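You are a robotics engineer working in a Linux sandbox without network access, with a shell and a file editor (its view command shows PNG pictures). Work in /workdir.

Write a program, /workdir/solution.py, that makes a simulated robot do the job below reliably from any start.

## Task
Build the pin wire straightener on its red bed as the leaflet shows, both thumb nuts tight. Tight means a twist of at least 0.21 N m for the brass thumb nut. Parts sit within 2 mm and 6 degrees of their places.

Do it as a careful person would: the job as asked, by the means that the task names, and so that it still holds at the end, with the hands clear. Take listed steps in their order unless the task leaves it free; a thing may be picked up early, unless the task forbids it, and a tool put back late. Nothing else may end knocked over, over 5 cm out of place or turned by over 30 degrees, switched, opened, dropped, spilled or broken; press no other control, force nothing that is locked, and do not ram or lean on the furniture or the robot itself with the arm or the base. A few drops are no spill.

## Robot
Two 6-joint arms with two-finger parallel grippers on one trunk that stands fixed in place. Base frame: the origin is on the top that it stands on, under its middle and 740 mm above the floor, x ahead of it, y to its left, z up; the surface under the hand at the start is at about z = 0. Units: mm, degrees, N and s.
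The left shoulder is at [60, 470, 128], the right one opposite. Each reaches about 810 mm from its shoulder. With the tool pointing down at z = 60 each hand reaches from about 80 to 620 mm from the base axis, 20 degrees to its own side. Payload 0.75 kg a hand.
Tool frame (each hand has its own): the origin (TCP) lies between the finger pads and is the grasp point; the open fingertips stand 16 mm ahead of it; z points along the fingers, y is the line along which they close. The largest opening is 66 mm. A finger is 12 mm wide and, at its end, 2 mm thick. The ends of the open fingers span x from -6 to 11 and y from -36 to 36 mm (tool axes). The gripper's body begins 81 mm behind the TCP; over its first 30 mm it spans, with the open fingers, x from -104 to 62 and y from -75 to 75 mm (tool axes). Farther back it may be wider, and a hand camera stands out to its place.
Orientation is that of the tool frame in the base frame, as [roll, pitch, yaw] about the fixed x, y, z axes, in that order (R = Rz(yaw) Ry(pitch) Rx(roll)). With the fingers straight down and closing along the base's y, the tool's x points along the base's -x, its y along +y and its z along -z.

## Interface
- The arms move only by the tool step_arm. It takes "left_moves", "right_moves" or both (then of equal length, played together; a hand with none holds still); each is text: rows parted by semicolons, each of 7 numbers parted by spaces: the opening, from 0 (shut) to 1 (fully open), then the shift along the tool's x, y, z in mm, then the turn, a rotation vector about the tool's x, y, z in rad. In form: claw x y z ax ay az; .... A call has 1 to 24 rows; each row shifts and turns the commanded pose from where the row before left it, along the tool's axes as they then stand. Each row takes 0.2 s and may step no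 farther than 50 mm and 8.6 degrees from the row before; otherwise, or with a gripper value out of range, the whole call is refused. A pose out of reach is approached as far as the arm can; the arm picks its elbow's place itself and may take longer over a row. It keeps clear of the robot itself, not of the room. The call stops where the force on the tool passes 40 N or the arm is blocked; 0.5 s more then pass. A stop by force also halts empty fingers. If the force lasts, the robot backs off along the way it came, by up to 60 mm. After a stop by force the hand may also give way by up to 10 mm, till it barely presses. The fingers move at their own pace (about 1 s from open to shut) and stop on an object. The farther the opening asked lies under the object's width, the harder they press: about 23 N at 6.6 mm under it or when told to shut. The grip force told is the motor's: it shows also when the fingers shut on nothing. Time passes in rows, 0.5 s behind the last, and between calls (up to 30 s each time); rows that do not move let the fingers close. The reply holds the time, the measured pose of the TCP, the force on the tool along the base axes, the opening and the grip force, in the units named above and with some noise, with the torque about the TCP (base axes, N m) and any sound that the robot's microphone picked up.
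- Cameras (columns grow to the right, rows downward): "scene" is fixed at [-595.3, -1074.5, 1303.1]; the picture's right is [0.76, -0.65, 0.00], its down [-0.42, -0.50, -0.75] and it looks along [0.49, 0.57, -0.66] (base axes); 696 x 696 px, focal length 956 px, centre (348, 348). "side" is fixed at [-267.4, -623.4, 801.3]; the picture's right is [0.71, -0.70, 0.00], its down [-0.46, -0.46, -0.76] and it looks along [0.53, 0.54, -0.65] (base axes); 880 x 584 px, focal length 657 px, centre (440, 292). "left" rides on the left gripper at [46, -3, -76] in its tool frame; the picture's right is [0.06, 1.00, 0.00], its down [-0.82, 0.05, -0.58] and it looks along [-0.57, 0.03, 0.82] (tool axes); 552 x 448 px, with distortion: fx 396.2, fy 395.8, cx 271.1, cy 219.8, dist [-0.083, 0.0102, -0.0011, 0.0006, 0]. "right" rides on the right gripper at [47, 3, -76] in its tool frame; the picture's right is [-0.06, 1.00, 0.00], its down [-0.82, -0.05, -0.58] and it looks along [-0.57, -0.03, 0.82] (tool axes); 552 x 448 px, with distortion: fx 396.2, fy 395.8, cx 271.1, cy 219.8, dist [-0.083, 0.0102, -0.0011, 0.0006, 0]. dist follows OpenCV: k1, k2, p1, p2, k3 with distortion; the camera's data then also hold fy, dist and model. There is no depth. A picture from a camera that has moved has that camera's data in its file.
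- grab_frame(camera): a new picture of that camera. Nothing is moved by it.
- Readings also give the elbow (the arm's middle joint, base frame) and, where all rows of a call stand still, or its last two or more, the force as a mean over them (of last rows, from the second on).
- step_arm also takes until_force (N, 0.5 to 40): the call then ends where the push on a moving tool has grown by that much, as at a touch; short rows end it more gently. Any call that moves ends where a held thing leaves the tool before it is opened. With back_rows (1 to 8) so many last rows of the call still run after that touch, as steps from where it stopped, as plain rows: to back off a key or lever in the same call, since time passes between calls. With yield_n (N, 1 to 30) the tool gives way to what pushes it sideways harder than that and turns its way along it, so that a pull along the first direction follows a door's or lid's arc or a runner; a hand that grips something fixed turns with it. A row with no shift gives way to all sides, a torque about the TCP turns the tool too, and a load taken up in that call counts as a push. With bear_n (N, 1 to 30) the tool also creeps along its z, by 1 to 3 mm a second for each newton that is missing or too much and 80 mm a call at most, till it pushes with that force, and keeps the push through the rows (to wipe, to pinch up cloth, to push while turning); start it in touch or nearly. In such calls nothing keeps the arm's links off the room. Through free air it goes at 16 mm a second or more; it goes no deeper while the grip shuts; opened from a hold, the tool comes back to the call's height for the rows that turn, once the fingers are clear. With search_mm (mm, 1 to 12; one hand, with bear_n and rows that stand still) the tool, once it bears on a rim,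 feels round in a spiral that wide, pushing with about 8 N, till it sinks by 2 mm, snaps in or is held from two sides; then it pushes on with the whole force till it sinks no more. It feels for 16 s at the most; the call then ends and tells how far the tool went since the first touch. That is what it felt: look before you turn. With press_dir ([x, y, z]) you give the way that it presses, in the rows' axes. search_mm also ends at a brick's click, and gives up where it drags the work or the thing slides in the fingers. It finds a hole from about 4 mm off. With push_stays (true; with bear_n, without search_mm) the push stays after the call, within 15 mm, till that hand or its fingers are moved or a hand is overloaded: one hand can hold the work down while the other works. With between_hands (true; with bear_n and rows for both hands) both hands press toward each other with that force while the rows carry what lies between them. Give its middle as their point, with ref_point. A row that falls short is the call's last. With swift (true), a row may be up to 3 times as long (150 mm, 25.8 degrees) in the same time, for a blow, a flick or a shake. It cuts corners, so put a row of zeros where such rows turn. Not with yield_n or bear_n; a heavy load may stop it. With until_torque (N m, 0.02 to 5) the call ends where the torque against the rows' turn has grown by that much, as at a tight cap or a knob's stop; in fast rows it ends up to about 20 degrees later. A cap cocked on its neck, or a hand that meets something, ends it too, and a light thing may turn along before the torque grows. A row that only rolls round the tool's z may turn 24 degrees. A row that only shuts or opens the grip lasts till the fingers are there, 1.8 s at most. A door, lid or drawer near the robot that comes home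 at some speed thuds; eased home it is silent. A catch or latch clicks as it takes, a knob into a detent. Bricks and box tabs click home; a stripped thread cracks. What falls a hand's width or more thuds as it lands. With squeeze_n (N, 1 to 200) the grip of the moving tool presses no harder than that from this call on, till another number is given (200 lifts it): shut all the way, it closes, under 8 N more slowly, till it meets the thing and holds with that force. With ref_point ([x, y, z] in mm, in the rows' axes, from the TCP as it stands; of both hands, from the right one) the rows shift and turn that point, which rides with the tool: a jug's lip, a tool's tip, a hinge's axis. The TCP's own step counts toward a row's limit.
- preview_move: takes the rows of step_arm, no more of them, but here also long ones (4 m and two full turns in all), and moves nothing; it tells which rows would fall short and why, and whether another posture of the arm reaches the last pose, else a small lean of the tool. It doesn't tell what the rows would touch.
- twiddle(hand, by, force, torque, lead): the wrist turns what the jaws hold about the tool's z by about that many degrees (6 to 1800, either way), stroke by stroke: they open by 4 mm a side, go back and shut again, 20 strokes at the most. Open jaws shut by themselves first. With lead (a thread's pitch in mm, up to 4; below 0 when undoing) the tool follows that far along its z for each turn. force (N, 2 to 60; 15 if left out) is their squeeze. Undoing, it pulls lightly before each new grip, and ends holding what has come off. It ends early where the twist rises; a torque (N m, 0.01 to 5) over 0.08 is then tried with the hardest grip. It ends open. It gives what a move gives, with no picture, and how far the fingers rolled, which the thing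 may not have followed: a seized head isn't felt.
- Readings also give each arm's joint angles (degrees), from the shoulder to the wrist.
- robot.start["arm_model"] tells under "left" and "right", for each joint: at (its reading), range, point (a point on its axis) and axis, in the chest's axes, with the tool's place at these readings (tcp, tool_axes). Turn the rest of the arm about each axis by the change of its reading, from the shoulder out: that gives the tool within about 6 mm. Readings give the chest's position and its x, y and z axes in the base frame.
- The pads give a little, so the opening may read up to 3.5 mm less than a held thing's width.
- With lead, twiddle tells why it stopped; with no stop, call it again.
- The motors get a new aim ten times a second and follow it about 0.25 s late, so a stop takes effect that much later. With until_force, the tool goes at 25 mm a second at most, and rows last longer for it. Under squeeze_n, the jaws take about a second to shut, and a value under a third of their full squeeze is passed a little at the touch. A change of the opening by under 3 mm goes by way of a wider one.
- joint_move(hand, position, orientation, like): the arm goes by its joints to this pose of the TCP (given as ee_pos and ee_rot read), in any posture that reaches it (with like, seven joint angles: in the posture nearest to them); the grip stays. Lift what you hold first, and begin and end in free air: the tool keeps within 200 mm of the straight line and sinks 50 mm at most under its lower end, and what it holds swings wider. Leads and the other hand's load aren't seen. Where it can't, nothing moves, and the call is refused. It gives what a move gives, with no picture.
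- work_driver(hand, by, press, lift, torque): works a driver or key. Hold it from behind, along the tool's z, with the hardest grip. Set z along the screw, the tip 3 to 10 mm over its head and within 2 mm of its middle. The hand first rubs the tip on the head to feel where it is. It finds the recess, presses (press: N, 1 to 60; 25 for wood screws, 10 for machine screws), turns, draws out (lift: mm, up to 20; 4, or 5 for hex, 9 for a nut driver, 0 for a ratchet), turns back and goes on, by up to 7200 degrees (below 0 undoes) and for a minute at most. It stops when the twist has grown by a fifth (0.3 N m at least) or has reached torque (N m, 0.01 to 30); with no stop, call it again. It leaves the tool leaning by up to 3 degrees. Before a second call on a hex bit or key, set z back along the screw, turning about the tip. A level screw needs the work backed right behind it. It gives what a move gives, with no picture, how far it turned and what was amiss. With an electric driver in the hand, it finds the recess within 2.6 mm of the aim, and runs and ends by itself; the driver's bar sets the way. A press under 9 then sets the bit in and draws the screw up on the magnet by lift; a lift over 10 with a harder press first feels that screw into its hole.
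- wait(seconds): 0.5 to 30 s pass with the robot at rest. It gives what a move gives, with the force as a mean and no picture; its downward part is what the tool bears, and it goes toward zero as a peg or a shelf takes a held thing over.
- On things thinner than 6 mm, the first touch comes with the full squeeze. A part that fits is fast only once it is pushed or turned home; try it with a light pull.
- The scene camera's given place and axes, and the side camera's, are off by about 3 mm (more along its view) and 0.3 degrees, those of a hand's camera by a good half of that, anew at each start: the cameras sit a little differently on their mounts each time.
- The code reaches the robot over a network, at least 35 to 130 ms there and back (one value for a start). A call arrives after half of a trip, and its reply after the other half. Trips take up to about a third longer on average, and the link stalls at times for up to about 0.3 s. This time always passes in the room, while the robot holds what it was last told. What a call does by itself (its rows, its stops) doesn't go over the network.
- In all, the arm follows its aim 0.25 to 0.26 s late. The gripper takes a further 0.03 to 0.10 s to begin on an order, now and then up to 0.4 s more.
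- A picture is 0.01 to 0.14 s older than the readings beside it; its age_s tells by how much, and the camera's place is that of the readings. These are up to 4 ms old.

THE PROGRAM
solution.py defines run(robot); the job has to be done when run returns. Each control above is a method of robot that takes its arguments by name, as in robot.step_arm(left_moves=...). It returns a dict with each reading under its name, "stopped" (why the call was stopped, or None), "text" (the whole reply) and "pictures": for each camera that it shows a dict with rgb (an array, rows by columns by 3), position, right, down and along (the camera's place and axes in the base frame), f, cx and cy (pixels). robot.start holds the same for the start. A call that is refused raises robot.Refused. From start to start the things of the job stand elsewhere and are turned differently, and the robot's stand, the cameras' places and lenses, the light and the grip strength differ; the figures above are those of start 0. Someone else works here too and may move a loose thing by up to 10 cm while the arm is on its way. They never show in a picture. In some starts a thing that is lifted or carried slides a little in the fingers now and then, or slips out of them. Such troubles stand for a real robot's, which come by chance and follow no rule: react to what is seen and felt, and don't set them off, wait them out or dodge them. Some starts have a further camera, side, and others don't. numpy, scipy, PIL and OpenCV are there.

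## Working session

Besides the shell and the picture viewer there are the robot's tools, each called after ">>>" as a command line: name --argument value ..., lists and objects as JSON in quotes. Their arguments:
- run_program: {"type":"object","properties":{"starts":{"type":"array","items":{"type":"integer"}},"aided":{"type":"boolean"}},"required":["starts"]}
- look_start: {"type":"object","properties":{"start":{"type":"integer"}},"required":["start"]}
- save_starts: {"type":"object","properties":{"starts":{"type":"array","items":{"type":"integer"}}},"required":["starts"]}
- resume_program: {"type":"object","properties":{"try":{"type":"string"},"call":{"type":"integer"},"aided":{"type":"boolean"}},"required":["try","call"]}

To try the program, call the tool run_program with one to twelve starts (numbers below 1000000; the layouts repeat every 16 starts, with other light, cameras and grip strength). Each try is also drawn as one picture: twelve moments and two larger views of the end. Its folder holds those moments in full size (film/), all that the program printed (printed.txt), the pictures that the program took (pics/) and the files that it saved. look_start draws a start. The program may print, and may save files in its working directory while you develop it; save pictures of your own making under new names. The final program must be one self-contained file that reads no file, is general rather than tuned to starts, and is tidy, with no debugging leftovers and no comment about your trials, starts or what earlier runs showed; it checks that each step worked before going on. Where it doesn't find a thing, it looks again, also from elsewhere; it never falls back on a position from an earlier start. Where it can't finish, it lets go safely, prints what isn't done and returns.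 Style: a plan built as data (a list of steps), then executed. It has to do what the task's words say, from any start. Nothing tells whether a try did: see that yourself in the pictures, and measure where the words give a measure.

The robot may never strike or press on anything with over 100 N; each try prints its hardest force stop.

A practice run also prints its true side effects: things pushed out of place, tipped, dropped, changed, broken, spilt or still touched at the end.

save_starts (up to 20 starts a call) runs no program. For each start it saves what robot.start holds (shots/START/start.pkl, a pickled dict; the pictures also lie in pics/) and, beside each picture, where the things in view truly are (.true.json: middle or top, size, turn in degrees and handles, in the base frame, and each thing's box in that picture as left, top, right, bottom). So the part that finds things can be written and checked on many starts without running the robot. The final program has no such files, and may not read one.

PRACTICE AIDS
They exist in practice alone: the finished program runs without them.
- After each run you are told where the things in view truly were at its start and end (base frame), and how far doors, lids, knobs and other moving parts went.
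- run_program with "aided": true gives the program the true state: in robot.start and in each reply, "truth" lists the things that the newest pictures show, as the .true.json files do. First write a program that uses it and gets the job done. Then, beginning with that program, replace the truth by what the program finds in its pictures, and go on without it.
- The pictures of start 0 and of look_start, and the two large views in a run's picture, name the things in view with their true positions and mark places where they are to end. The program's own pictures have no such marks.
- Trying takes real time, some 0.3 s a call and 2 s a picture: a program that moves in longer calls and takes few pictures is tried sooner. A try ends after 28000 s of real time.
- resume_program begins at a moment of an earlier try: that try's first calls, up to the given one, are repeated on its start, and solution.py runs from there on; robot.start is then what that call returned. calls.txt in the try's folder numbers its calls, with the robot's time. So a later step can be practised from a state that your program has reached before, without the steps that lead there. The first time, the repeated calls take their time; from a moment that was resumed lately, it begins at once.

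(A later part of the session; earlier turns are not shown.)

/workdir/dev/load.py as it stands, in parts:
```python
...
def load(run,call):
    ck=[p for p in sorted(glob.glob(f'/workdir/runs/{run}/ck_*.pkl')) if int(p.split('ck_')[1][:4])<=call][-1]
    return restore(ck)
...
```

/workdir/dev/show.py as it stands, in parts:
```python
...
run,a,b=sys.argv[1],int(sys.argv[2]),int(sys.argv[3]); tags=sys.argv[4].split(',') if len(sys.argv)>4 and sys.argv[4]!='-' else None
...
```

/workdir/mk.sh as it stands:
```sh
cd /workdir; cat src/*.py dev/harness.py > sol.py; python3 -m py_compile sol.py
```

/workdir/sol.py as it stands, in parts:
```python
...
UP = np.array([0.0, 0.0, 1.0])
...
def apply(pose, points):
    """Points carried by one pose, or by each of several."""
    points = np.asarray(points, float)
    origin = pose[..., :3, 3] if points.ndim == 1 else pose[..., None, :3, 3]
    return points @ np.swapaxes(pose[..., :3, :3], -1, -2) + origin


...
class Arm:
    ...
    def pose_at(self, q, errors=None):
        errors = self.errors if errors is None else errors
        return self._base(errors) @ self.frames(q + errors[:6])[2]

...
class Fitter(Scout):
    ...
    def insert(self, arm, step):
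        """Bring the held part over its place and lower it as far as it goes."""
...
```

View /workdir/runs/025_start85/film.png

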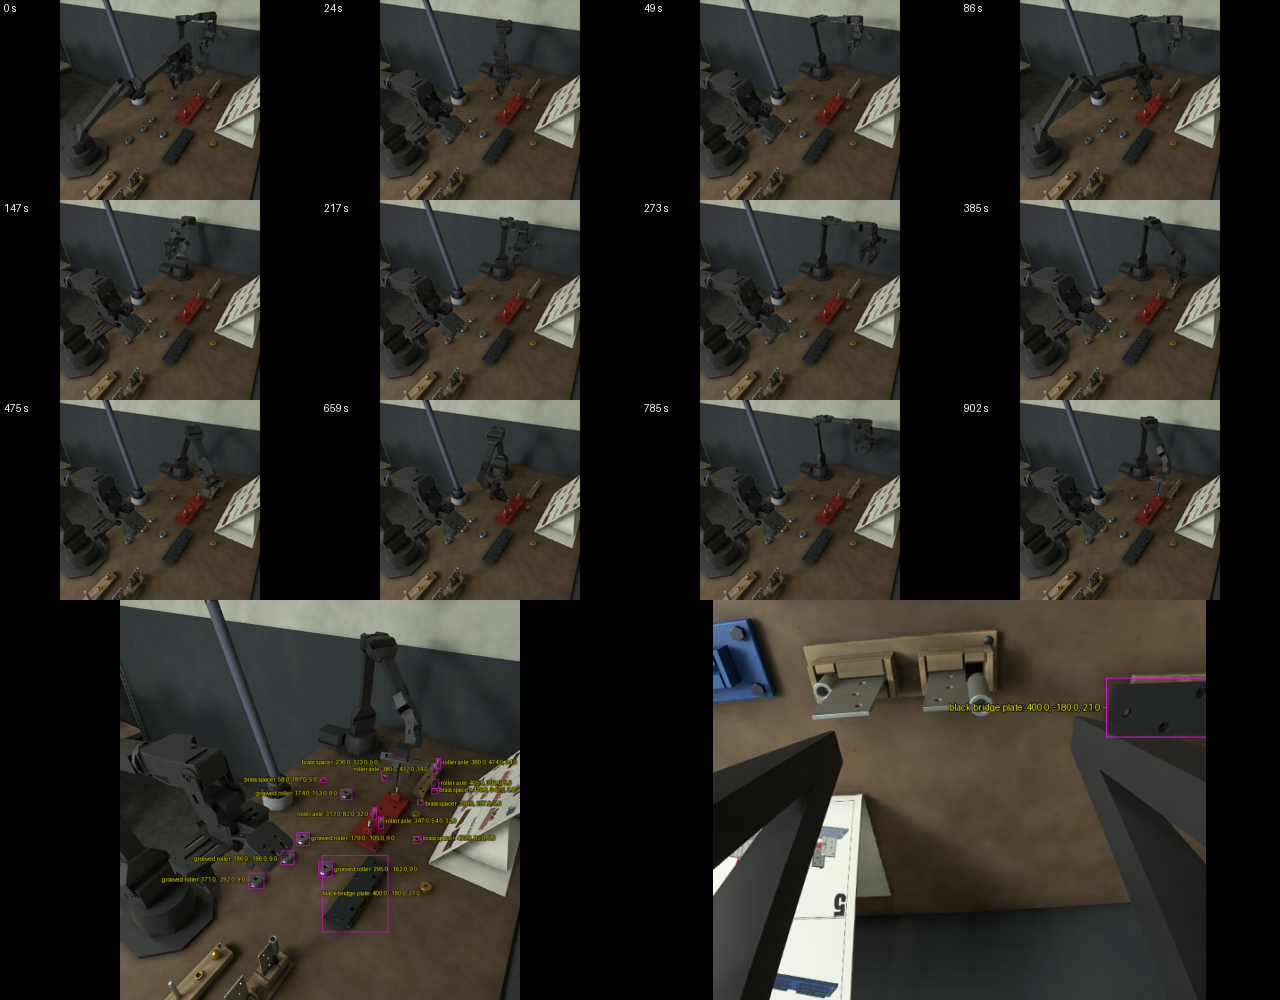

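```bash
cd /workdir; awk -F'[][ ]' '$2>=1318 && $2<=1372' runs/025_start82/out.txt | cut -c1-190; echo; awk -F'[][ ]' '$2>=148 && $2<=232' runs/025_start83/out.txt | grep -v centre | cut -c1-170
```

```text
[1318 1655]    centre 0.43 -0.48 -1.3
[1321 1659]     > step_arm {'until_torque': 0.15} :: stopped in row 5 (left hand): the torque grew by the amount asked; the commanded pose is now the measured one
[1321 1659]   stroke -158.34 -96.52 True -0.2 [1.4, -2.6, 0.3] 23.8
[1330 1669]     > step_arm {} :: stopped in row 2 (left hand): the held thing left the tool; the commanded pose is now the measured one
[1343 1682]    tighten -54.76 [-0.07 -0.03  0.03  0.07  0.17  0.28  0.22  0.08 -0.02 -0.02 -0.02 -0.01 -0.02  0.02 -0.04  0.03  0.02 -0.03 -0.02 -0.02  0.04  0.01] 21.6
[1346 1684]   nut 54.29 0.92 0.35
[1347 1686]    centre 27.7 0.61 -8.8
[1348 1687]    centre 26.98 0.89 -3.1
[1349 1688]     > step_arm {} :: stopped in row 1 (left hand): the force on the tool passed its limit at 46 N (the readings are from after the stop); the commanded pose is now the measured o
[1351 1691] TROUBLE the fingers did not close on the thumb nut
[1351 1691]   swing left [325.6  156.61 115.  ] 2 -0.1 3.5
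[1354 1693]   nut 52.77 0.74 0.65
[1354 1693]    centre 0.98 30.03 1.2
[1355 1694]    centre 1.46 17.23 0.4
[1356 1695]    centre 0.73 9.98 1.3
[1357 1696]    centre 0.9 4.49 1.3
[1358 1697]    centre 0.6 -0.09 1.0
[1361 1700]     > step_arm {'until_torque': 0.15} :: stopped in row 2 (left hand): the torque grew by the amount asked; the commanded pose is now the measured one
[1361 1700]   stroke -158.15 -151.9 True -0.12 [-0.1, 0.4, -0.9] 26.4
[1366 1705]    tighten -145.96 [0.03 0.25 0.38 0.41 0.38] 26.7
[1369 1708]   nut 53.2 0.91 0.72
[1370 1710]   swing left [300.  440.1 260. ] 0 0.0 25.0
[1371 1714] END

[148 234]   standing [368.05 211.26  65.  ] [370.81 214.79  76.  ]
[148 234]  search left [436.92 252.5  235.  ] 28.4 []
[148 234] STEP put the axle at (17.5, -56) on the bed [381.94 196.51  60.  ] 26.15 ('left', 29, 90, 300) None
[148 234]   swing left [381.94 163.36 104.92] 0 0.0 25.0
[152 245]   sight axle [381.94 196.51  60.  ] [383.94 191.31  60.  ] 1
[156 249]    sink [ -0.81 -10.47  18.65] [2.1, -2.4, 1.4]
[157 249]    sink [-0.25 -8.66 15.03] [0.2, -0.2, 0.6]
[158 250]    sink [ 1.14 -3.31  7.32] [2.4, -4.5, -0.1]
[159 251]    sink [-0.12 -1.82  2.76] [3.2, -4.2, -1.0]
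[160 252]    sink [-0.8  -0.14  0.48] [3.1, -3.7, -0.4]
[162 254]   grip True 0.1 15.6 [-0.51  0.56 -0.43]
[166 258] TROUBLE the fingers did not close well on the axle
[166 258] STEP put the axle at (17.5, -56) on the bed [383.94 191.31  60.  ] 23.67 ('left', -35, 255, 142) None
[166 258]   swing left [372.69 149.33  97.72] 0 0.0 25.0
[170 269]   sight axle [383.94 191.31  60.  ] [380.34 187.91  60.  ] 1
[175 274]    sink [ -3.18 -11.17  16.83] [3.2, -4.8, -1.6]
[176 274]    sink [-1.78 -8.   12.44] [3.1, -4.2, -0.6]
[177 275]    sink [-1.95 -4.08  5.29] [3.9, -4.5, -1.4]
[178 276]    sink [ 0.43 -1.32  2.7 ] [3.0, -3.3, -0.4]
[179 277]    sink [0.1  0.07 0.21] [3.0, -3.9, 0.0]
[181 279]   grip True 0.0 16.9 [ 0.49 -0.07  0.12]
[185 283] TROUBLE the fingers did not close well on the axle
[185 283] STEP put the axle at (17.5, -56) on the bed [380.34 187.91  60.  ] 22.56 ('left', 34, 37, 292) None
[185 283]   swing left [349.76 164.44 102.31] 0 0.0 25.0
[189 293]   sight axle [380.34 187.91  60.  ] [376.14 193.91  60.  ] 1
[197 300]    sink [-9.32 -9.63 18.83] [0.8, -0.8, 1.6]
[198 301]    sink [-7.42 -5.83 12.21] [-0.1, -1.4, 0.3]
[199 302]    sink [-3.38 -2.78  6.89] [-0.3, -1.2, 2.9]
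[200 302]    sink [-2.33 -1.03  2.88] [0.0, -0.5, 1.0]
[201 303]    sink [-0.63 -0.31  0.56] [-0.3, -1.2, 1.2]
[203 305]   grip True 0.1 17.4 [-0.23  0.13 -0.2 ]
[207 310] TROUBLE the fingers did not close well on the axle
[207 310] STEP put the axle at (17.5, -56) on the bed [376.14 193.91  60.  ] 23.88 ('left', 34, 285, 292) None
[207 310]   swing left [366.16 231.15 102.31] 2 -0.1 14.7
[211 318]   sight axle [376.14 193.91  60.  ] [375.54 194.91  60.  ] 1
[216 323]    sink [-2.62 10.29 17.99] [-2.0, 0.8, 0.2]
[217 324]    sink [-1.04  7.99 12.69] [-2.5, 2.7, 2.4]
[218 325]    sink [-1.31  4.95  6.06] [-0.5, 0.0, 1.0]
[219 326]    sink [-0.05  0.8   3.02] [-0.4, 1.4, 1.4]
[220 326]    sink [-0.64  0.7  -0.36] [-0.8, 0.7, 0.1]
[222 328]   grip True 8.9 22.4 [ 2.65  6.17 -1.84]
[225 331]   swing left [348.55 -86.24  91.32] 0 -0.6 19.7
[230 337]   foot 0.76 0.2 63
```

```bash
cd /workdir; cat dev/show.py | head -40; awk -F'[][ ]' '$2>=262 && $2<=500' runs/025_start83/out.txt | grep -v "centre\|swing\|squeeze" | cut -c1-150 | awk '/sink/{l=$0;next}{if(l)print l;l="";print}' | head -70
```

```text
import sys; sys.path.insert(0,'/workdir/dev'); from off import *
# show.py run from to [tags] [cols] [zoom]
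run,a,b=sys.argv[1],int(sys.argv[2]),int(sys.argv[3]); tags=sys.argv[4].split(',') if len(sys.argv)>4 and sys.argv[4]!='-' else None
cols=int(sys.argv[5]) if len(sys.argv)>5 else 5; zoom=float(sys.argv[6]) if len(sys.argv)>6 else 1.0
ims=[]
for f in sorted(glob.glob(f'/workdir/runs/{run}/view_*')):
    n=int(f.split('/')[-1][5:9]); tag=f.split('/')[-1][10:-4]
    if not a<=n<=b or (tags and not any(tag.startswith(t) for t in tags)): continue
    v=getview(f); d=v.d; P=d['part'] if 'part' in d else v.tool@d['held'] if 'held' in d else None
    kind=next((k for k in(AXLE,PLATE)+RINGS if k.name in tag),NUT)
    pts=face_outline(kind)[0][::4] if kind is not AXLE else np.vstack([circle(3.7,0,12)[0],circle(4.9,-50.5,12)[0]])
    im=crop(v,[276,min(224,150/zoom)],zoom,(300,300),[(apply(P,pts),(0,255,0))] if P is not None else [],gain=1.25)
    cv2.putText(im,f'{n} {tag}',(3,14),0,0.5,(255,255,0),1); ims.append(im)
sheet(ims,cols)
[271 387]    sink [ 0.69  0.14 10.31] [-2.1, 3.5, 5.1]
[277 397]   sight axle [260. 140.   5.] [259.66 148.36   5.  ] 0.83
[285 405]    sink [-1.37  0.74 -1.75] [-0.7, 0.2, 0.6]
[287 407]   grip True 51.0 22.1 [ 0.74 -1.25  1.97]
[290 410]     > step_arm {} :: stopped in row 7 (left hand): the held thing left the tool; the commanded pose is now the measured one
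[291 412]   SLIP axle [285.18 149.67  65.75]
[291 412] TROUBLE the axle slipped out of the fingers
[294 416]   tumbled? fit_in_free_room [285.95 147.02   6.67] [ 0.74 -0.32 -0.59] 0.68
[300 427]   tumbled! [285.08 147.32   7.01] [-1.    0.02  0.06] 0.75 3
[300 427]  search left [371.97 290.   235.  ] 42.3 []
[300 427] STEP put the axle at (-17.5, -28) on the bed [311.07 146.91   5.  ] 36.44 ('left', 54, 180, 345) None
[303 434]   sight axle [311.07 146.91   5.  ] [308.63 146.81   5.  ] 0.95
[311 442]    sink [ 0.01 -0.06  0.34] [0.1, 0.3, 1.9]
[313 444]   grip True 8.9 21.8 [0.04 0.06 0.43]
[325 458]   foot 0.75 4.8 58
[335 467]    sink [ 1.11 -0.27  2.49] [-1.0, 1.6, 7.3]
[335 467]   STALL -2.01
[343 472]   foot 1.26 0.1 54
[353 480]    sink [ 0.15 -0.78  2.39] [-0.7, 0.4, 7.0]
[353 480]   STALL -2.11
[363 487]   foot 0.91 -0.1 56
[371 494]    sink [ 0.04 -1.33  2.19] [0.6, -2.8, 6.5]
[371 494]   STALL -2.31
[380 500]   foot 1.18 -0.0 58
[388 507]    sink [ 1.44 -1.39  1.91] [-0.2, -1.5, 9.3]
[388 507]   STALL -2.59
[397 513]   foot 0.76 -0.3 56
[401 516]   foot 1.2 -0.0 57
[419 530]    sink [ 0.34 -1.02  1.57] [-0.1, 0.9, 8.0]
[419 530]   STALL -2.93
[426 535]   foot 0.77 -0.1 60
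[446 551]    sink [ 1.93 -0.22  1.58] [0.7, -2.1, 8.7]
[446 551]   STALL -2.92
[458 560]   foot 0.89 0.1 59
[484 581]    sink [-0.88  0.15 -1.47] [-1.6, -0.3, 10.9]
[490 588]   check [ 0.2 -3.2  0. ]
[493 592]   check None
[496 595]   check None
[496 595] TROUBLE the axle does not show in its place
[498 596]   check None
```

```bash
cd /workdir; awk -F'[][ ]' '$2>=1209 && $2<=1320' runs/025_start82/out.txt | grep -v "centre\|sink" | cut -c1-190 | tail -32; python3 - <<'E'
import sys; sys.path.insert(0,'/workdir/dev')
from load import *
np.set_printoptions(precision=1,suppress=True,linewidth=200)
f=load('025_start82',1351); a=f.arms[0]; stud=apply(f.bench.bed,[0,98,0])
for t in pickle.load(open('/workdir/runs/025_start82/trace.pkl','rb')):
    if 1312<=t['n']<=1351: print(t['n'],apply(a.pose_at(t['q']),UP*16.5)-stud,np.round(t['q'][5]),np.array(t['F']),t['M'],t['w'])
E
python3 dev/show.py 025_start82 1300 1372 - 5 1.3
```

```text
[1212 1514]  search left [270.  470.1 235. ] 30.9 []
[1212 1514] STEP put the thumb nut at (0, 98) on the bed [284.8  388.63  17.  ] 9.25 ('left', 0, 337, 307) None
[1212 1514]   swing left [287.57 387.48  77.5 ] 0 0.0 25.0
[1215 1519]   sight thumb nut [285.3  388.37  17.  ] [285.35 388.4   17.  ] 0.88
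[1225 1529]   grip True 26.8 26.8 [-0.6   0.17  1.  ]
[1227 1530]   in hand [-0.04 -0.38  0.  ] 0.98
[1228 1532]   swing left [328.17 153.87 111.49] 2 -1.7 24.2
[1231 1536]   hover [-0.    0.04  0.  ] [-0.  0. -0.] 0.96
[1250 1553]   check [ 0.13 -0.06  0.  ] 0.88
[1250 1553]   swing left [325.6  156.61 115.  ] 0 0.0 21.5
[1254 1560]   nut 60.49 0.8 0.39
[1263 1572]     > step_arm {'until_torque': 0.15} :: time: 1571.5
[1263 1572]   stroke -158.21 154.45 False 0.03 [-1.3, -0.1, -2.6] 27.4
[1266 1574]   nut 59.65 0.97 0.47
[1272 1585]     > step_arm {'until_torque': 0.15} :: time: 1585.0
[1272 1585]   stroke -158.43 154.68 False 0.04 [6.5, -5.8, -0.5] 26.3
[1275 1587]   nut 58.66 0.93 0.38
[1281 1598]     > step_arm {'until_torque': 0.15} :: time: 1598.4
[1281 1598]   stroke -158.17 154.31 False 0.04 [-3.5, 3.8, 0.6] 27.2
[1284 1600]   nut 57.59 0.96 0.58
[1289 1611]     > step_arm {'until_torque': 0.15} :: time: 1611.0
[1289 1611]   stroke -158.45 154.28 False 0.02 [7.6, -7.7, -5.9] 26.2
[1292 1613]   nut 56.22 0.94 0.43
[1297 1623]     > step_arm {'until_torque': 0.15} :: time: 1623.3
[1297 1623]   stroke -158.27 154.5 False -0.01 [2.3, -2.5, -6.5] 26.6
[1300 1625]   nut 55.35 0.96 0.57
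[1304 1635]     > step_arm {'until_torque': 0.15} :: time: 1635.0
[1304 1635]   stroke -154.54 154.48 False 0.06 [1.9, -1.7, -2.8] 27.0
[1307 1637]   nut 54.34 0.95 0.41
[1313 1649]     > step_arm {'until_torque': 0.15} :: time: 1648.7
[1313 1649]   stroke -158.14 154.01 False 0.05 [-0.6, 0.6, 0.8] 26.3
[1316 1651]   nut 52.74 0.91 0.35Traceback (most recent call last):
  File "<stdin>", line 2, in <module>
  File "/workdir/dev/load.py", line 3, in <module>
    import sol; from sol import *
    ^^^^^^^^^^
  File "/workdir/sol.py", line 2213, in <module>
    _k=int(os.getcwd().split('start')[-1]); _rng=np.random.default_rng(_k); _put=Fitter.put; _done=set()
ValueError: invalid literal for int() with base 10: '/workdir'
Traceback (most recent call last):
  File "/workdir/dev/show.py", line 1, in <module>
    import sys; sys.path.insert(0,'/workdir/dev'); from off import *
                                                   ^^^^^^^^^^^^^^^^^
  File "/workdir/dev/off.py", line 2, in <module>
    from sol import *
  File "/workdir/sol.py", line 2213, in <module>
    _k=int(os.getcwd().split('start')[-1]); _rng=np.random.default_rng(_k); _put=Fitter.put; _done=set()
ValueError: invalid literal for int() with base 10: '/workdir'
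```

View /workdir/v/a.png

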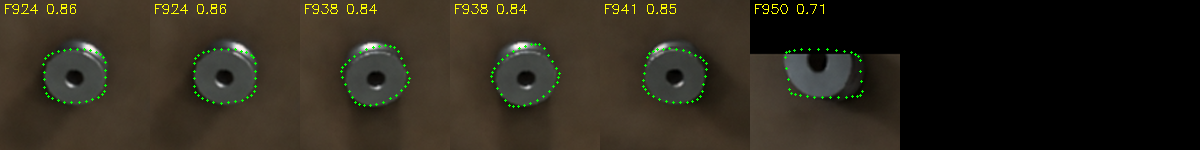

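```bash
cd /workdir && cp old/clean_023.py solution.py && ./mk.sh; ls; wc -l src/*
```

```text
__pycache__
axle_cases.pkl
build.sh
cal1.py
cal2.py
cal3.py
cal4.py
cal5.py
cal6.py
cal7.py
cal8.py
clean.py
dev
ed.py
fr1.py
fr2.py
fr3.py
kin0.py
lm.pkl
mk.sh
mont.py
obs_003_start0.pkl
obs_003_start4.pkl
obs_003_start9.pkl
old
pics
runs
shots
sol.py
solution.py
src
start0
top.py
v
   179 src/10_core.py
   153 src/15_view.py
   233 src/20_arm.py
   349 src/35_find.py
    65 src/37_calib.py
   278 src/40_bench.py
   366 src/50_survey.py
   526 src/60_build.py
    16 src/70_run.py
  2165 total
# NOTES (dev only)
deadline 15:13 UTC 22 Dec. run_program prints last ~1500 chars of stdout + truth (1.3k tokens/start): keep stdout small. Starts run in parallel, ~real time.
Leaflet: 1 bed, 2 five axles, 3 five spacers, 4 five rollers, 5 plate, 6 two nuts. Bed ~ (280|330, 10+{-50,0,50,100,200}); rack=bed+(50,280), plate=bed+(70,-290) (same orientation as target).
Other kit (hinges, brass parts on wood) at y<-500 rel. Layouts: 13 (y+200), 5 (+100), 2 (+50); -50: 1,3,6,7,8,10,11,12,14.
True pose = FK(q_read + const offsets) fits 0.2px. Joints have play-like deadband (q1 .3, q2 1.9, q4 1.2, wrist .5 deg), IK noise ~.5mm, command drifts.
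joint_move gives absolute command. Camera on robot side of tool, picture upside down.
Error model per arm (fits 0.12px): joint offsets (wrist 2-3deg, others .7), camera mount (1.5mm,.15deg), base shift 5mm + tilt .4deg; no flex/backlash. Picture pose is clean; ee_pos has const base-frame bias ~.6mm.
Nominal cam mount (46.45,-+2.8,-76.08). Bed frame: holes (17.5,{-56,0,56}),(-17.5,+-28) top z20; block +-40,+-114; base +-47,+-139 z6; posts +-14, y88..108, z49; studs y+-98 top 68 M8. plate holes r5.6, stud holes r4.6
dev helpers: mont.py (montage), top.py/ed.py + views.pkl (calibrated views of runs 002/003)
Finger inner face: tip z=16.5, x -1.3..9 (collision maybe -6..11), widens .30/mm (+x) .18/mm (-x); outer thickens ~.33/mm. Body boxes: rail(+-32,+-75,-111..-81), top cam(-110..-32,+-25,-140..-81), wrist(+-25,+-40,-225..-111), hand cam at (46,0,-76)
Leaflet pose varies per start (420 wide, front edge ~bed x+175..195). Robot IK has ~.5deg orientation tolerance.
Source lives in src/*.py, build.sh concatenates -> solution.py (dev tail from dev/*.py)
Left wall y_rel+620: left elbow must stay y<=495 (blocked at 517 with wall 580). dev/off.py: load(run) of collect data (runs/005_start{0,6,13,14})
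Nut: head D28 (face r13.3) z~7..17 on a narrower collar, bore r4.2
files >40MB are lost on restart. dev/harness.py (LOG, keep_view, checkpoint/restore), build: ./build.sh dev/harness.py dev/t_all.py
```

```bash
cd /workdir && cat src/10_core.py src/20_arm.py
```

```text
"""Build the pin wire straightener on its red bed.

The arms' readings are some millimetres and degrees off, so each arm is first calibrated
with its hand camera against the five holes of the bare bed.  Every part is then looked at
just before it is taken, measured again in the fingers, steered over its place by feedback
on the readings, and looked at once more when it has been let go.

Units are mm and degrees.  Poses are 4 x 4 matrices in the base frame.
"""
import itertools
from dataclasses import dataclass, replace

import cv2
import numpy as np
from scipy.optimize import least_squares
from scipy.spatial.transform import Rotation

# ---------------------------------------------------------------------------------------
# The kit.  Places are given in the bed's frame, whose origin is on the table under its middle.
# ---------------------------------------------------------------------------------------

HOLES = np.array([(17.5, -56), (-17.5, -28), (17.5, 0), (-17.5, 28), (17.5, 56)])
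STUDS = np.array([(0.0, -98), (0.0, 98)])
HOLE_RADIUS, HOLE_FLOOR, BED_TOP = 5.1, 6.0, 20.0
POST_TOP, THREAD_START, STUD_TOP = 48.0, 61.5, 68.0
PITCH, HEAD_HEIGHT = 1.25, 10.0  # of the thumb nuts
PLATE_HOLES, PLATE_BORES = np.vstack([HOLES, STUDS]), [5.6] * 5 + [4.6] * 2
RACK_SLOTS = np.array([(0.0, y) for y in (-84, -42, 0, 42, 84)])
RACK_FLOOR, RACK_TOP, STAND_TOP = 8.0, 26.0, 18.0
LEAFLET_WIDTH, LEAFLET_HEIGHT, LEAFLET_SETBACK, LEAFLET_DEPTH = 420.0, 273.0, 130.0, 195.0
# The share of the table that belongs to this kit: beyond it are walls and another kit.
WORK_DEPTH, WORK_LEFT, WORK_RIGHT = 400.0, 610.0, -520.0


@dataclass(frozen=True)
class Kind:
    """A kind of part.  A part's frame has its origin in the middle of its top face."""
    name: str
    count: int
    width: float
    length: float
    height: float
    grip: float  # how far under the top face the fingertips hold it
    face: float = 0.0  # radius of the top face of a round part
    bore: float = 0.0
    brass: bool = False

    @property
    def barrel(self):
        """The length of a round part's thickest stretch, from its top face on."""
        return HEAD_HEIGHT if self is NUT else self.height

    @property
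    def hue(self):
        """Weights of the logarithms of red, green and blue that tell the part from the table."""
        return np.array([0, 1, -1] if self.brass else [-1, 0, 1])


AXLE = Kind("axle", 5, 10, 10, 52, grip=22, face=3.7)
SPACER = Kind("spacer", 5, 19, 19, 9, grip=8, face=9.4, bore=5.5, brass=True)
ROLLER = Kind("roller", 5, 36, 36, 18, grip=17, face=17.8, bore=5.5)
PLATE = Kind("bridge plate", 1, 54, 228, 6, grip=6.5)
NUT = Kind("thumb nut", 2, 28, 28, 17, grip=11, face=13.3, bore=4.2, brass=True)
UPTURNED_NUT = replace(NUT, grip=16, face=8.05, bore=4.55)  # lying on its head, with its collar up
RINGS = (SPACER, ROLLER, NUT, UPTURNED_NUT)


@dataclass(eq=False)
class Part:
    kind: Kind
    pose: np.ndarray
    quality: float = 1.0
    built: bool = False

    @property
    def place(self):
        return self.pose[:3, 3]

    @property
    def foot(self):
        return apply(self.pose, -UP * self.kind.height)

    @property
    def lying(self):
        """Whether an axle lies on its side or a ring on its rim.  The part's x then points upward."""
        return self.pose[2, 2] < (0.9 if self.kind is AXLE else 0.5)

    @property
    def tumbled(self):
        """Whether an axle has fallen over, or a ring lies otherwise than flat on the table."""
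        if self.kind in RINGS:
            return self.pose[2, 2] < 0.997 or abs(self.place[2] - self.kind.height) > 3
        return self.lying

    def swap_ends(self):
        self.pose = self.pose @ shift(-UP * self.kind.height) @ turn("x", 180)


class Trouble(Exception):
    """An attempt went wrong; the step may be tried again."""


MISHAPS = (Trouble, ValueError, cv2.error)  # a fit to a poor picture may also fail in its numbers


# ---------------------------------------------------------------------------------------
# Geometry
# ---------------------------------------------------------------------------------------

UP = np.array([0.0, 0.0, 1.0])


def turn(axis, degrees):
    """Pose(s) turned about one coordinate axis."""
    angle = np.radians(degrees)
    i = "xyz".index(axis)
    j, k = (i + 1) % 3, (i + 2) % 3
    pose = np.zeros(np.shape(angle) + (4, 4))
    pose[..., i, i] = pose[..., 3, 3] = 1
    pose[..., j, j] = pose[..., k, k] = np.cos(angle)
    pose[..., k, j], pose[..., j, k] = np.sin(angle), -np.sin(angle)
    return pose


def shift(offset):
    """Pose(s) shifted by an offset."""
    offset = np.asarray(offset, float)
    pose = np.tile(np.eye(4), offset.shape[:-1] + (1, 1))
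    pose[..., :3, 3] = offset
    return pose


def nudge(offset, degrees):
    """A pose from an offset and a rotation vector."""
    pose = shift(offset)
    pose[:3, :3] = Rotation.from_rotvec(np.radians(degrees)).as_matrix()
    return pose


def flat_pose(x, y, yaw):
    return shift([x, y, 0]) @ turn("z", yaw)


def inverse(pose):
    return np.linalg.inv(pose)


def apply(pose, points):
    """Points carried by one pose, or by each of several."""
    points = np.asarray(points, float)
    origin = pose[..., :3, 3] if points.ndim == 1 else pose[..., None, :3, 3]
    return points @ np.swapaxes(pose[..., :3, :3], -1, -2) + origin


def at_height(xy, z):
    xy = np.asarray(xy, float)[..., :2]
    return np.concatenate([xy, np.full(xy.shape[:-1] + (1,), float(z))], axis=-1)


def norm(vectors):
    return np.linalg.norm(vectors, axis=-1)


def angle_of(pose):
    """How far a pose is turned, in degrees."""
    cosine = (np.trace(pose[..., :3, :3], axis1=-2, axis2=-1) - 1) / 2
    return np.degrees(np.arccos(np.clip(cosine, -1, 1)))


def yaw_of(pose):
    return np.degrees(np.arctan2(pose[1, 0], pose[0, 0]))


def tool_pose(place, yaw, lean=0.0, point=(0, 0, 0)):
    """The tool pointing down, leaning towards the heading `yaw`, with its `point` at `place`."""
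    attitude = turn("z", yaw) @ turn("y", 180 - np.asarray(lean, float))
    return shift(place) @ attitude @ shift(-np.asarray(point, float))


# ---------------------------------------------------------------------------------------
# An arm
# ---------------------------------------------------------------------------------------

FULL_OPENING = 66.0
CAMERA_PLACE = np.array([46.45, 2.8, -76.1])  # in the right tool's frame; the left one mirrors it
JOINT_LOW = np.array([-170, -88, 14, -85, 12, -168])
JOINT_HIGH = np.array([170, 78, 162, 85, 122, 168])
# How far each joint rests from its aim after turning forward, and after turning back.
LAG_FORWARD = np.array([-0.15, -0.25, -0.55, -0.2, -0.25, -0.2])
LAG_BACK = np.array([0.15, 1.45, 0.6, 0.2, 0.25, 0.2])
STIFFNESS = 800.0  # N of push per radian that the aim lies under what the tool touches, as seen from the shoulder
# What calibration may find: joint offsets, camera shift and turn, base shift and tilt.
ERROR_SPREAD = np.array([1.0] * 3 + [3.0] * 3 + [1.5] * 3 + [0.15] * 3 + [5.0] * 3 + [0.4] * 2)


class Arm:
    """Kinematics, calibration and motion of one arm.

    Joint angles are those of the ideal linkage that gives the read pose.  The methods take and
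    give true poses: the read ones corrected by the calibration in `errors`.
    """

    def __init__(self, robot, hand):
        self.robot, self.hand = robot, hand
        self.side = 1 if hand == "left" else -1
        model = robot.start["arm_model"][hand]
        points = np.array(model["point"])
        self.shoulder = points[1] + robot.start["chest position"]
        self.links = norm(np.diff([points[1], points[3], points[5], model["tcp"]], axis=0))
        self.errors = np.zeros(len(ERROR_SPREAD))
        self.tint = np.ones(3)
        self.opening = FULL_OPENING
        self.held = None
        self.lag = (LAG_FORWARD + LAG_BACK) / 2
        self.reply = robot.start
        picture = robot.start["pictures"][hand]
        self.mount = inverse(self._reading()) @ camera_pose(picture)
        self.mount[:3, 3] = CAMERA_PLACE * [1, -self.side, 1]
        self.biases = [(camera_pose(picture) @ inverse(self.mount) - self._reading())[:3, 3]]
        self.q = self._solve(self._read_pose())

    # Kinematics

    def frames(self, q):
        """The ideal linkage's elbow, wrist and tool poses."""
        a, b, c, d, e, f = np.moveaxis(q, -1, 0)
        upper, fore, hand = (shift(UP * length) for length in self.links)
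        elbow = shift(self.shoulder) @ turn("z", a) @ turn("y", b) @ upper
        wrist = elbow @ turn("y", c) @ fore
        return elbow, wrist, wrist @ turn("z", d) @ turn("y", e) @ turn("z", f) @ hand

    def _solve(self, pose):
        """The ideal linkage's joint angles, elbow up; NaN well beyond its reach."""
        upper, fore, hand = self.links
        x, y, z = np.moveaxis(apply(pose, -UP * hand) - self.shoulder, -1, 0)
        cosine = (x * x + y * y + z * z - upper ** 2 - fore ** 2) / (2 * upper * fore)
        c = np.where(cosine < 1.02, np.arccos(np.clip(cosine, -1, 1)), np.nan)
        b = np.arctan2(np.hypot(x, y), z) - np.arctan2(fore * np.sin(c), upper + fore * np.cos(c))
        a, b, c = np.degrees([np.arctan2(y, x), b, c])
        w = turn("y", -b - c) @ turn("z", -a) @ pose
        wrist = np.degrees([np.arctan2(w[..., 1, 2], w[..., 0, 2]),
                            np.arctan2(np.hypot(w[..., 0, 2], w[..., 1, 2]), w[..., 2, 2]),
                            np.arctan2(w[..., 2, 1], -w[..., 2, 0])])
        return np.stack([a, b, c, *wrist], axis=-1)

    def _base(self, errors):
        return nudge(self.shoulder + errors[12:15], [*errors[15:], 0]) @ shift(-self.shoulder)

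    def pose_at(self, q, errors=None):
        errors = self.errors if errors is None else errors
        return self._base(errors) @ self.frames(q + errors[:6])[2]

    def camera_in_tool(self, errors=None):
        errors = self.errors if errors is None else errors
        return shift(errors[6:9]) @ self.mount @ nudge([0, 0, 0], errors[9:12])

    def joints_for(self, pose):
        return self._solve(inverse(self._base(self.errors)) @ pose) - self.errors[:6]

    def reaches(self, pose, spare=0.0):
        q = self.joints_for(pose)
        return np.all((q > JOINT_LOW + spare) & (q < JOINT_HIGH - spare), axis=-1)

    def heading_to(self, place):
        offset = np.asarray(place)[:2] - self.shoulder[:2]
        return np.degrees(np.arctan2(offset[1], offset[0]))

    # Readings

    def _reading(self):
        pose = shift(self.reply[self.hand + "_ee_pos"])
        pose[:3, :3] = Rotation.from_euler("xyz", self.reply[self.hand + "_ee_rot"], degrees=True).as_matrix()
        return pose

    def _read_pose(self):
        return shift(np.mean(self.biases, axis=0)) @ self._reading()

    @property
    def pose(self):
        return self.pose_at(self.q)

    @property
    def width(self):
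        return self.reply[self.hand + "_grip_width"]

    @property
    def push(self):
        """The upward force on the tool, which the joints' friction hardly blurs."""
        return self.reply[self.hand + "_contact_force"][2]

    @property
    def twist(self):
        """The torque that holds the tool back from turning clockwise, in N m."""
        return self.reply[self.hand + "_ft_torque"][2]

    def _take_reply(self, reply, aims):
        """Note the readings, and where in its play each joint now rests."""
        self.reply = reply
        before, self.q = self.q, self._solve(self._read_pose())
        steps = np.diff(np.vstack([before - self.lag, aims]), axis=0)
        expected, travel = self.lag, 0
        for step in steps:
            last, expected = expected, np.clip(expected - step, LAG_FORWARD, LAG_BACK)
            travel = travel + np.abs(step + expected - last)
        moved, asked = self.q - before, steps.sum(axis=0)
        lag = np.clip(self.q - aims[-1], LAG_FORWARD, LAG_BACK)
        lag = np.where((moved > 0.2) & (asked > 0), LAG_FORWARD, lag)
        lag = np.where((moved < -0.2) & (asked < 0), LAG_BACK, lag)
        self.lag = np.where((travel > 2) & (not reply["stopped"]), expected, lag)
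        TRACE(self, before, aims[-1])

    def look(self):
        """A picture taken at rest."""
        self.rest()
        picture = self.robot.grab_frame(camera=self.hand)["pictures"][self.hand]
        return View(picture, self, self._solve(camera_pose(picture) @ inverse(self.mount)), self.width)

    def learn_bias(self, view):
        """The position reading has a constant bias that the camera's data do not have."""
        self.biases.append(self.frames(view.q)[2][:3, 3] - self.reply[self.hand + "_ee_pos"])

    # Motion

    def _rows(self, aims):
        poses = self.frames(np.vstack([self.q - self.lag, aims]))[2]
        steps = inverse(poses[:-1]) @ poses[1:]
        turns = Rotation.from_matrix(steps[:, :3, :3]).as_rotvec()
        rows = np.column_stack([np.full(len(steps), self.opening / FULL_OPENING), steps[:, :3, 3], turns])
        return {self.hand + "_moves": ";".join(" ".join(f"{v:.5f}" for v in row) for row in rows)}

    def send(self, aims, **options):
        """Lead the aim through a list of joint angles."""
        aims = np.array(aims)
        if not np.isfinite(aims).all():
            raise Trouble("a pose is out of reach")
        for chunk in np.array_split(aims, -(-len(aims) // 24)):
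            try:
                reply = self.robot.step_arm(**self._rows(chunk), **options)
            except self.robot.Refused as refusal:
                raise Trouble(f"a move was refused ({refusal})") from refusal
            self._take_reply(reply, chunk)
            if self.reply["stopped"]:
                break
        return self.reply

    def rest(self, rows=1, **options):
        return self.send([self.q - self.lag] * rows, **options)

    def set_opening(self, opening, rows=1, **options):
        self.opening = float(np.clip(opening, 0, FULL_OPENING))
        return self.rest(rows, **options)

    def _aim_for(self, goal, heading):
        """The aim that brings the joints to `goal` when they arrive turning the way of `heading`."""
        edge = np.where(heading > 0, LAG_FORWARD, LAG_BACK)
        return goal - self.lag - (edge - self.lag) * np.clip(np.abs(heading) / 0.12, 0, 1)

    def follow(self, path, pace=40.0, **options):
        """Move along a dense path of joint angles that starts at the present ones, easing in and out."""
        poses = self.frames(path)[2]
        steps = inverse(poses[:-1]) @ poses[1:]
        effort = np.append(0, np.cumsum(np.maximum(norm(steps[:, :3, 3]) / pace, angle_of(steps) / 6.5) + 1e-9))
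        count = int(np.ceil(effort[-1])) + (2 if effort[-1] > 0.5 else 0)
        speed = np.minimum(1, np.minimum(np.arange(1, count + 1), np.arange(count, 0, -1)) / 3)
        along = np.cumsum(speed) / speed.sum() * effort[-1]
        goals = np.column_stack([np.interp(along, effort, joint) for joint in path.T])
        lead = self._aim_for(path[-1], path[-1] - path[int(0.7 * (len(path) - 1))]) - path[-1]
        blend = np.minimum(1, np.arange(1, count + 1) / min(count, 3))[:, None]
        return self.send(goals - self.lag * (1 - blend) + lead * blend, **options)

    def line_to(self, pose):
        """Joint angles along the straight line to a pose."""
        start, share = self.pose, np.linspace(0, 1, 12)[:, None]
        poses = shift(start[:3, 3] + share * (pose[:3, 3] - start[:3, 3]))
        spin = Rotation.from_matrix(pose[:3, :3] @ start[:3, :3].T).as_rotvec()
        poses[:, :3, :3] = Rotation.from_rotvec(share * spin).as_matrix() @ start[:3, :3]
        path = self.joints_for(poses)
        if not np.all(np.abs(np.diff(path, axis=0)) < 45):
            raise Trouble("a pose is out of reach")
        return path

    def move(self, pose, pace=20.0, **options):
        return self.follow(self.line_to(pose), pace, **options)

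    def steer(self, pose):
        """One small step towards a pose that takes up most of the play of each joint that has to reverse."""
        step = inverse(self.pose) @ pose
        goal = self.q + (self.joints_for(pose) - self.q) / max(1, norm(step[:3, 3]) / 25, angle_of(step) / 4.5)
        return self.send([0.6 * self._aim_for(goal, goal - self.q) + 0.4 * (goal - self.lag)])

    def ease(self, wanted=2.0):
        """Raise the aim by as much as makes the tool push harder than wanted."""
        if self.push > wanted + 2:
            rise = (self.push - wanted) * norm((self.pose[:3, 3] - self.shoulder)[:2]) / STIFFNESS
            self.send([self.joints_for(shift(UP * rise) @ self.pose) - self.lag])

    def retreat(self, pose):
        """Move to a pose, and make sure that the tool has risen that far."""
        for _ in range(3):
            self.move(pose, 10)
            if self.pose[2, 3] > pose[2, 3] - 10:
                break

    def lift(self, rise):
        self.retreat(shift(UP * rise) @ self.pose)

    def roll(self, degrees, pace, **options):
        """Turn the last joint alone; clockwise from above is positive."""
        shares = np.linspace(0, 1, 1 + int(np.ceil(abs(degrees) / pace + 1e-6)))[1:, None]
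        return self.send(self.q - self.lag + shares * [0, 0, 0, 0, 0, degrees], **options)
```

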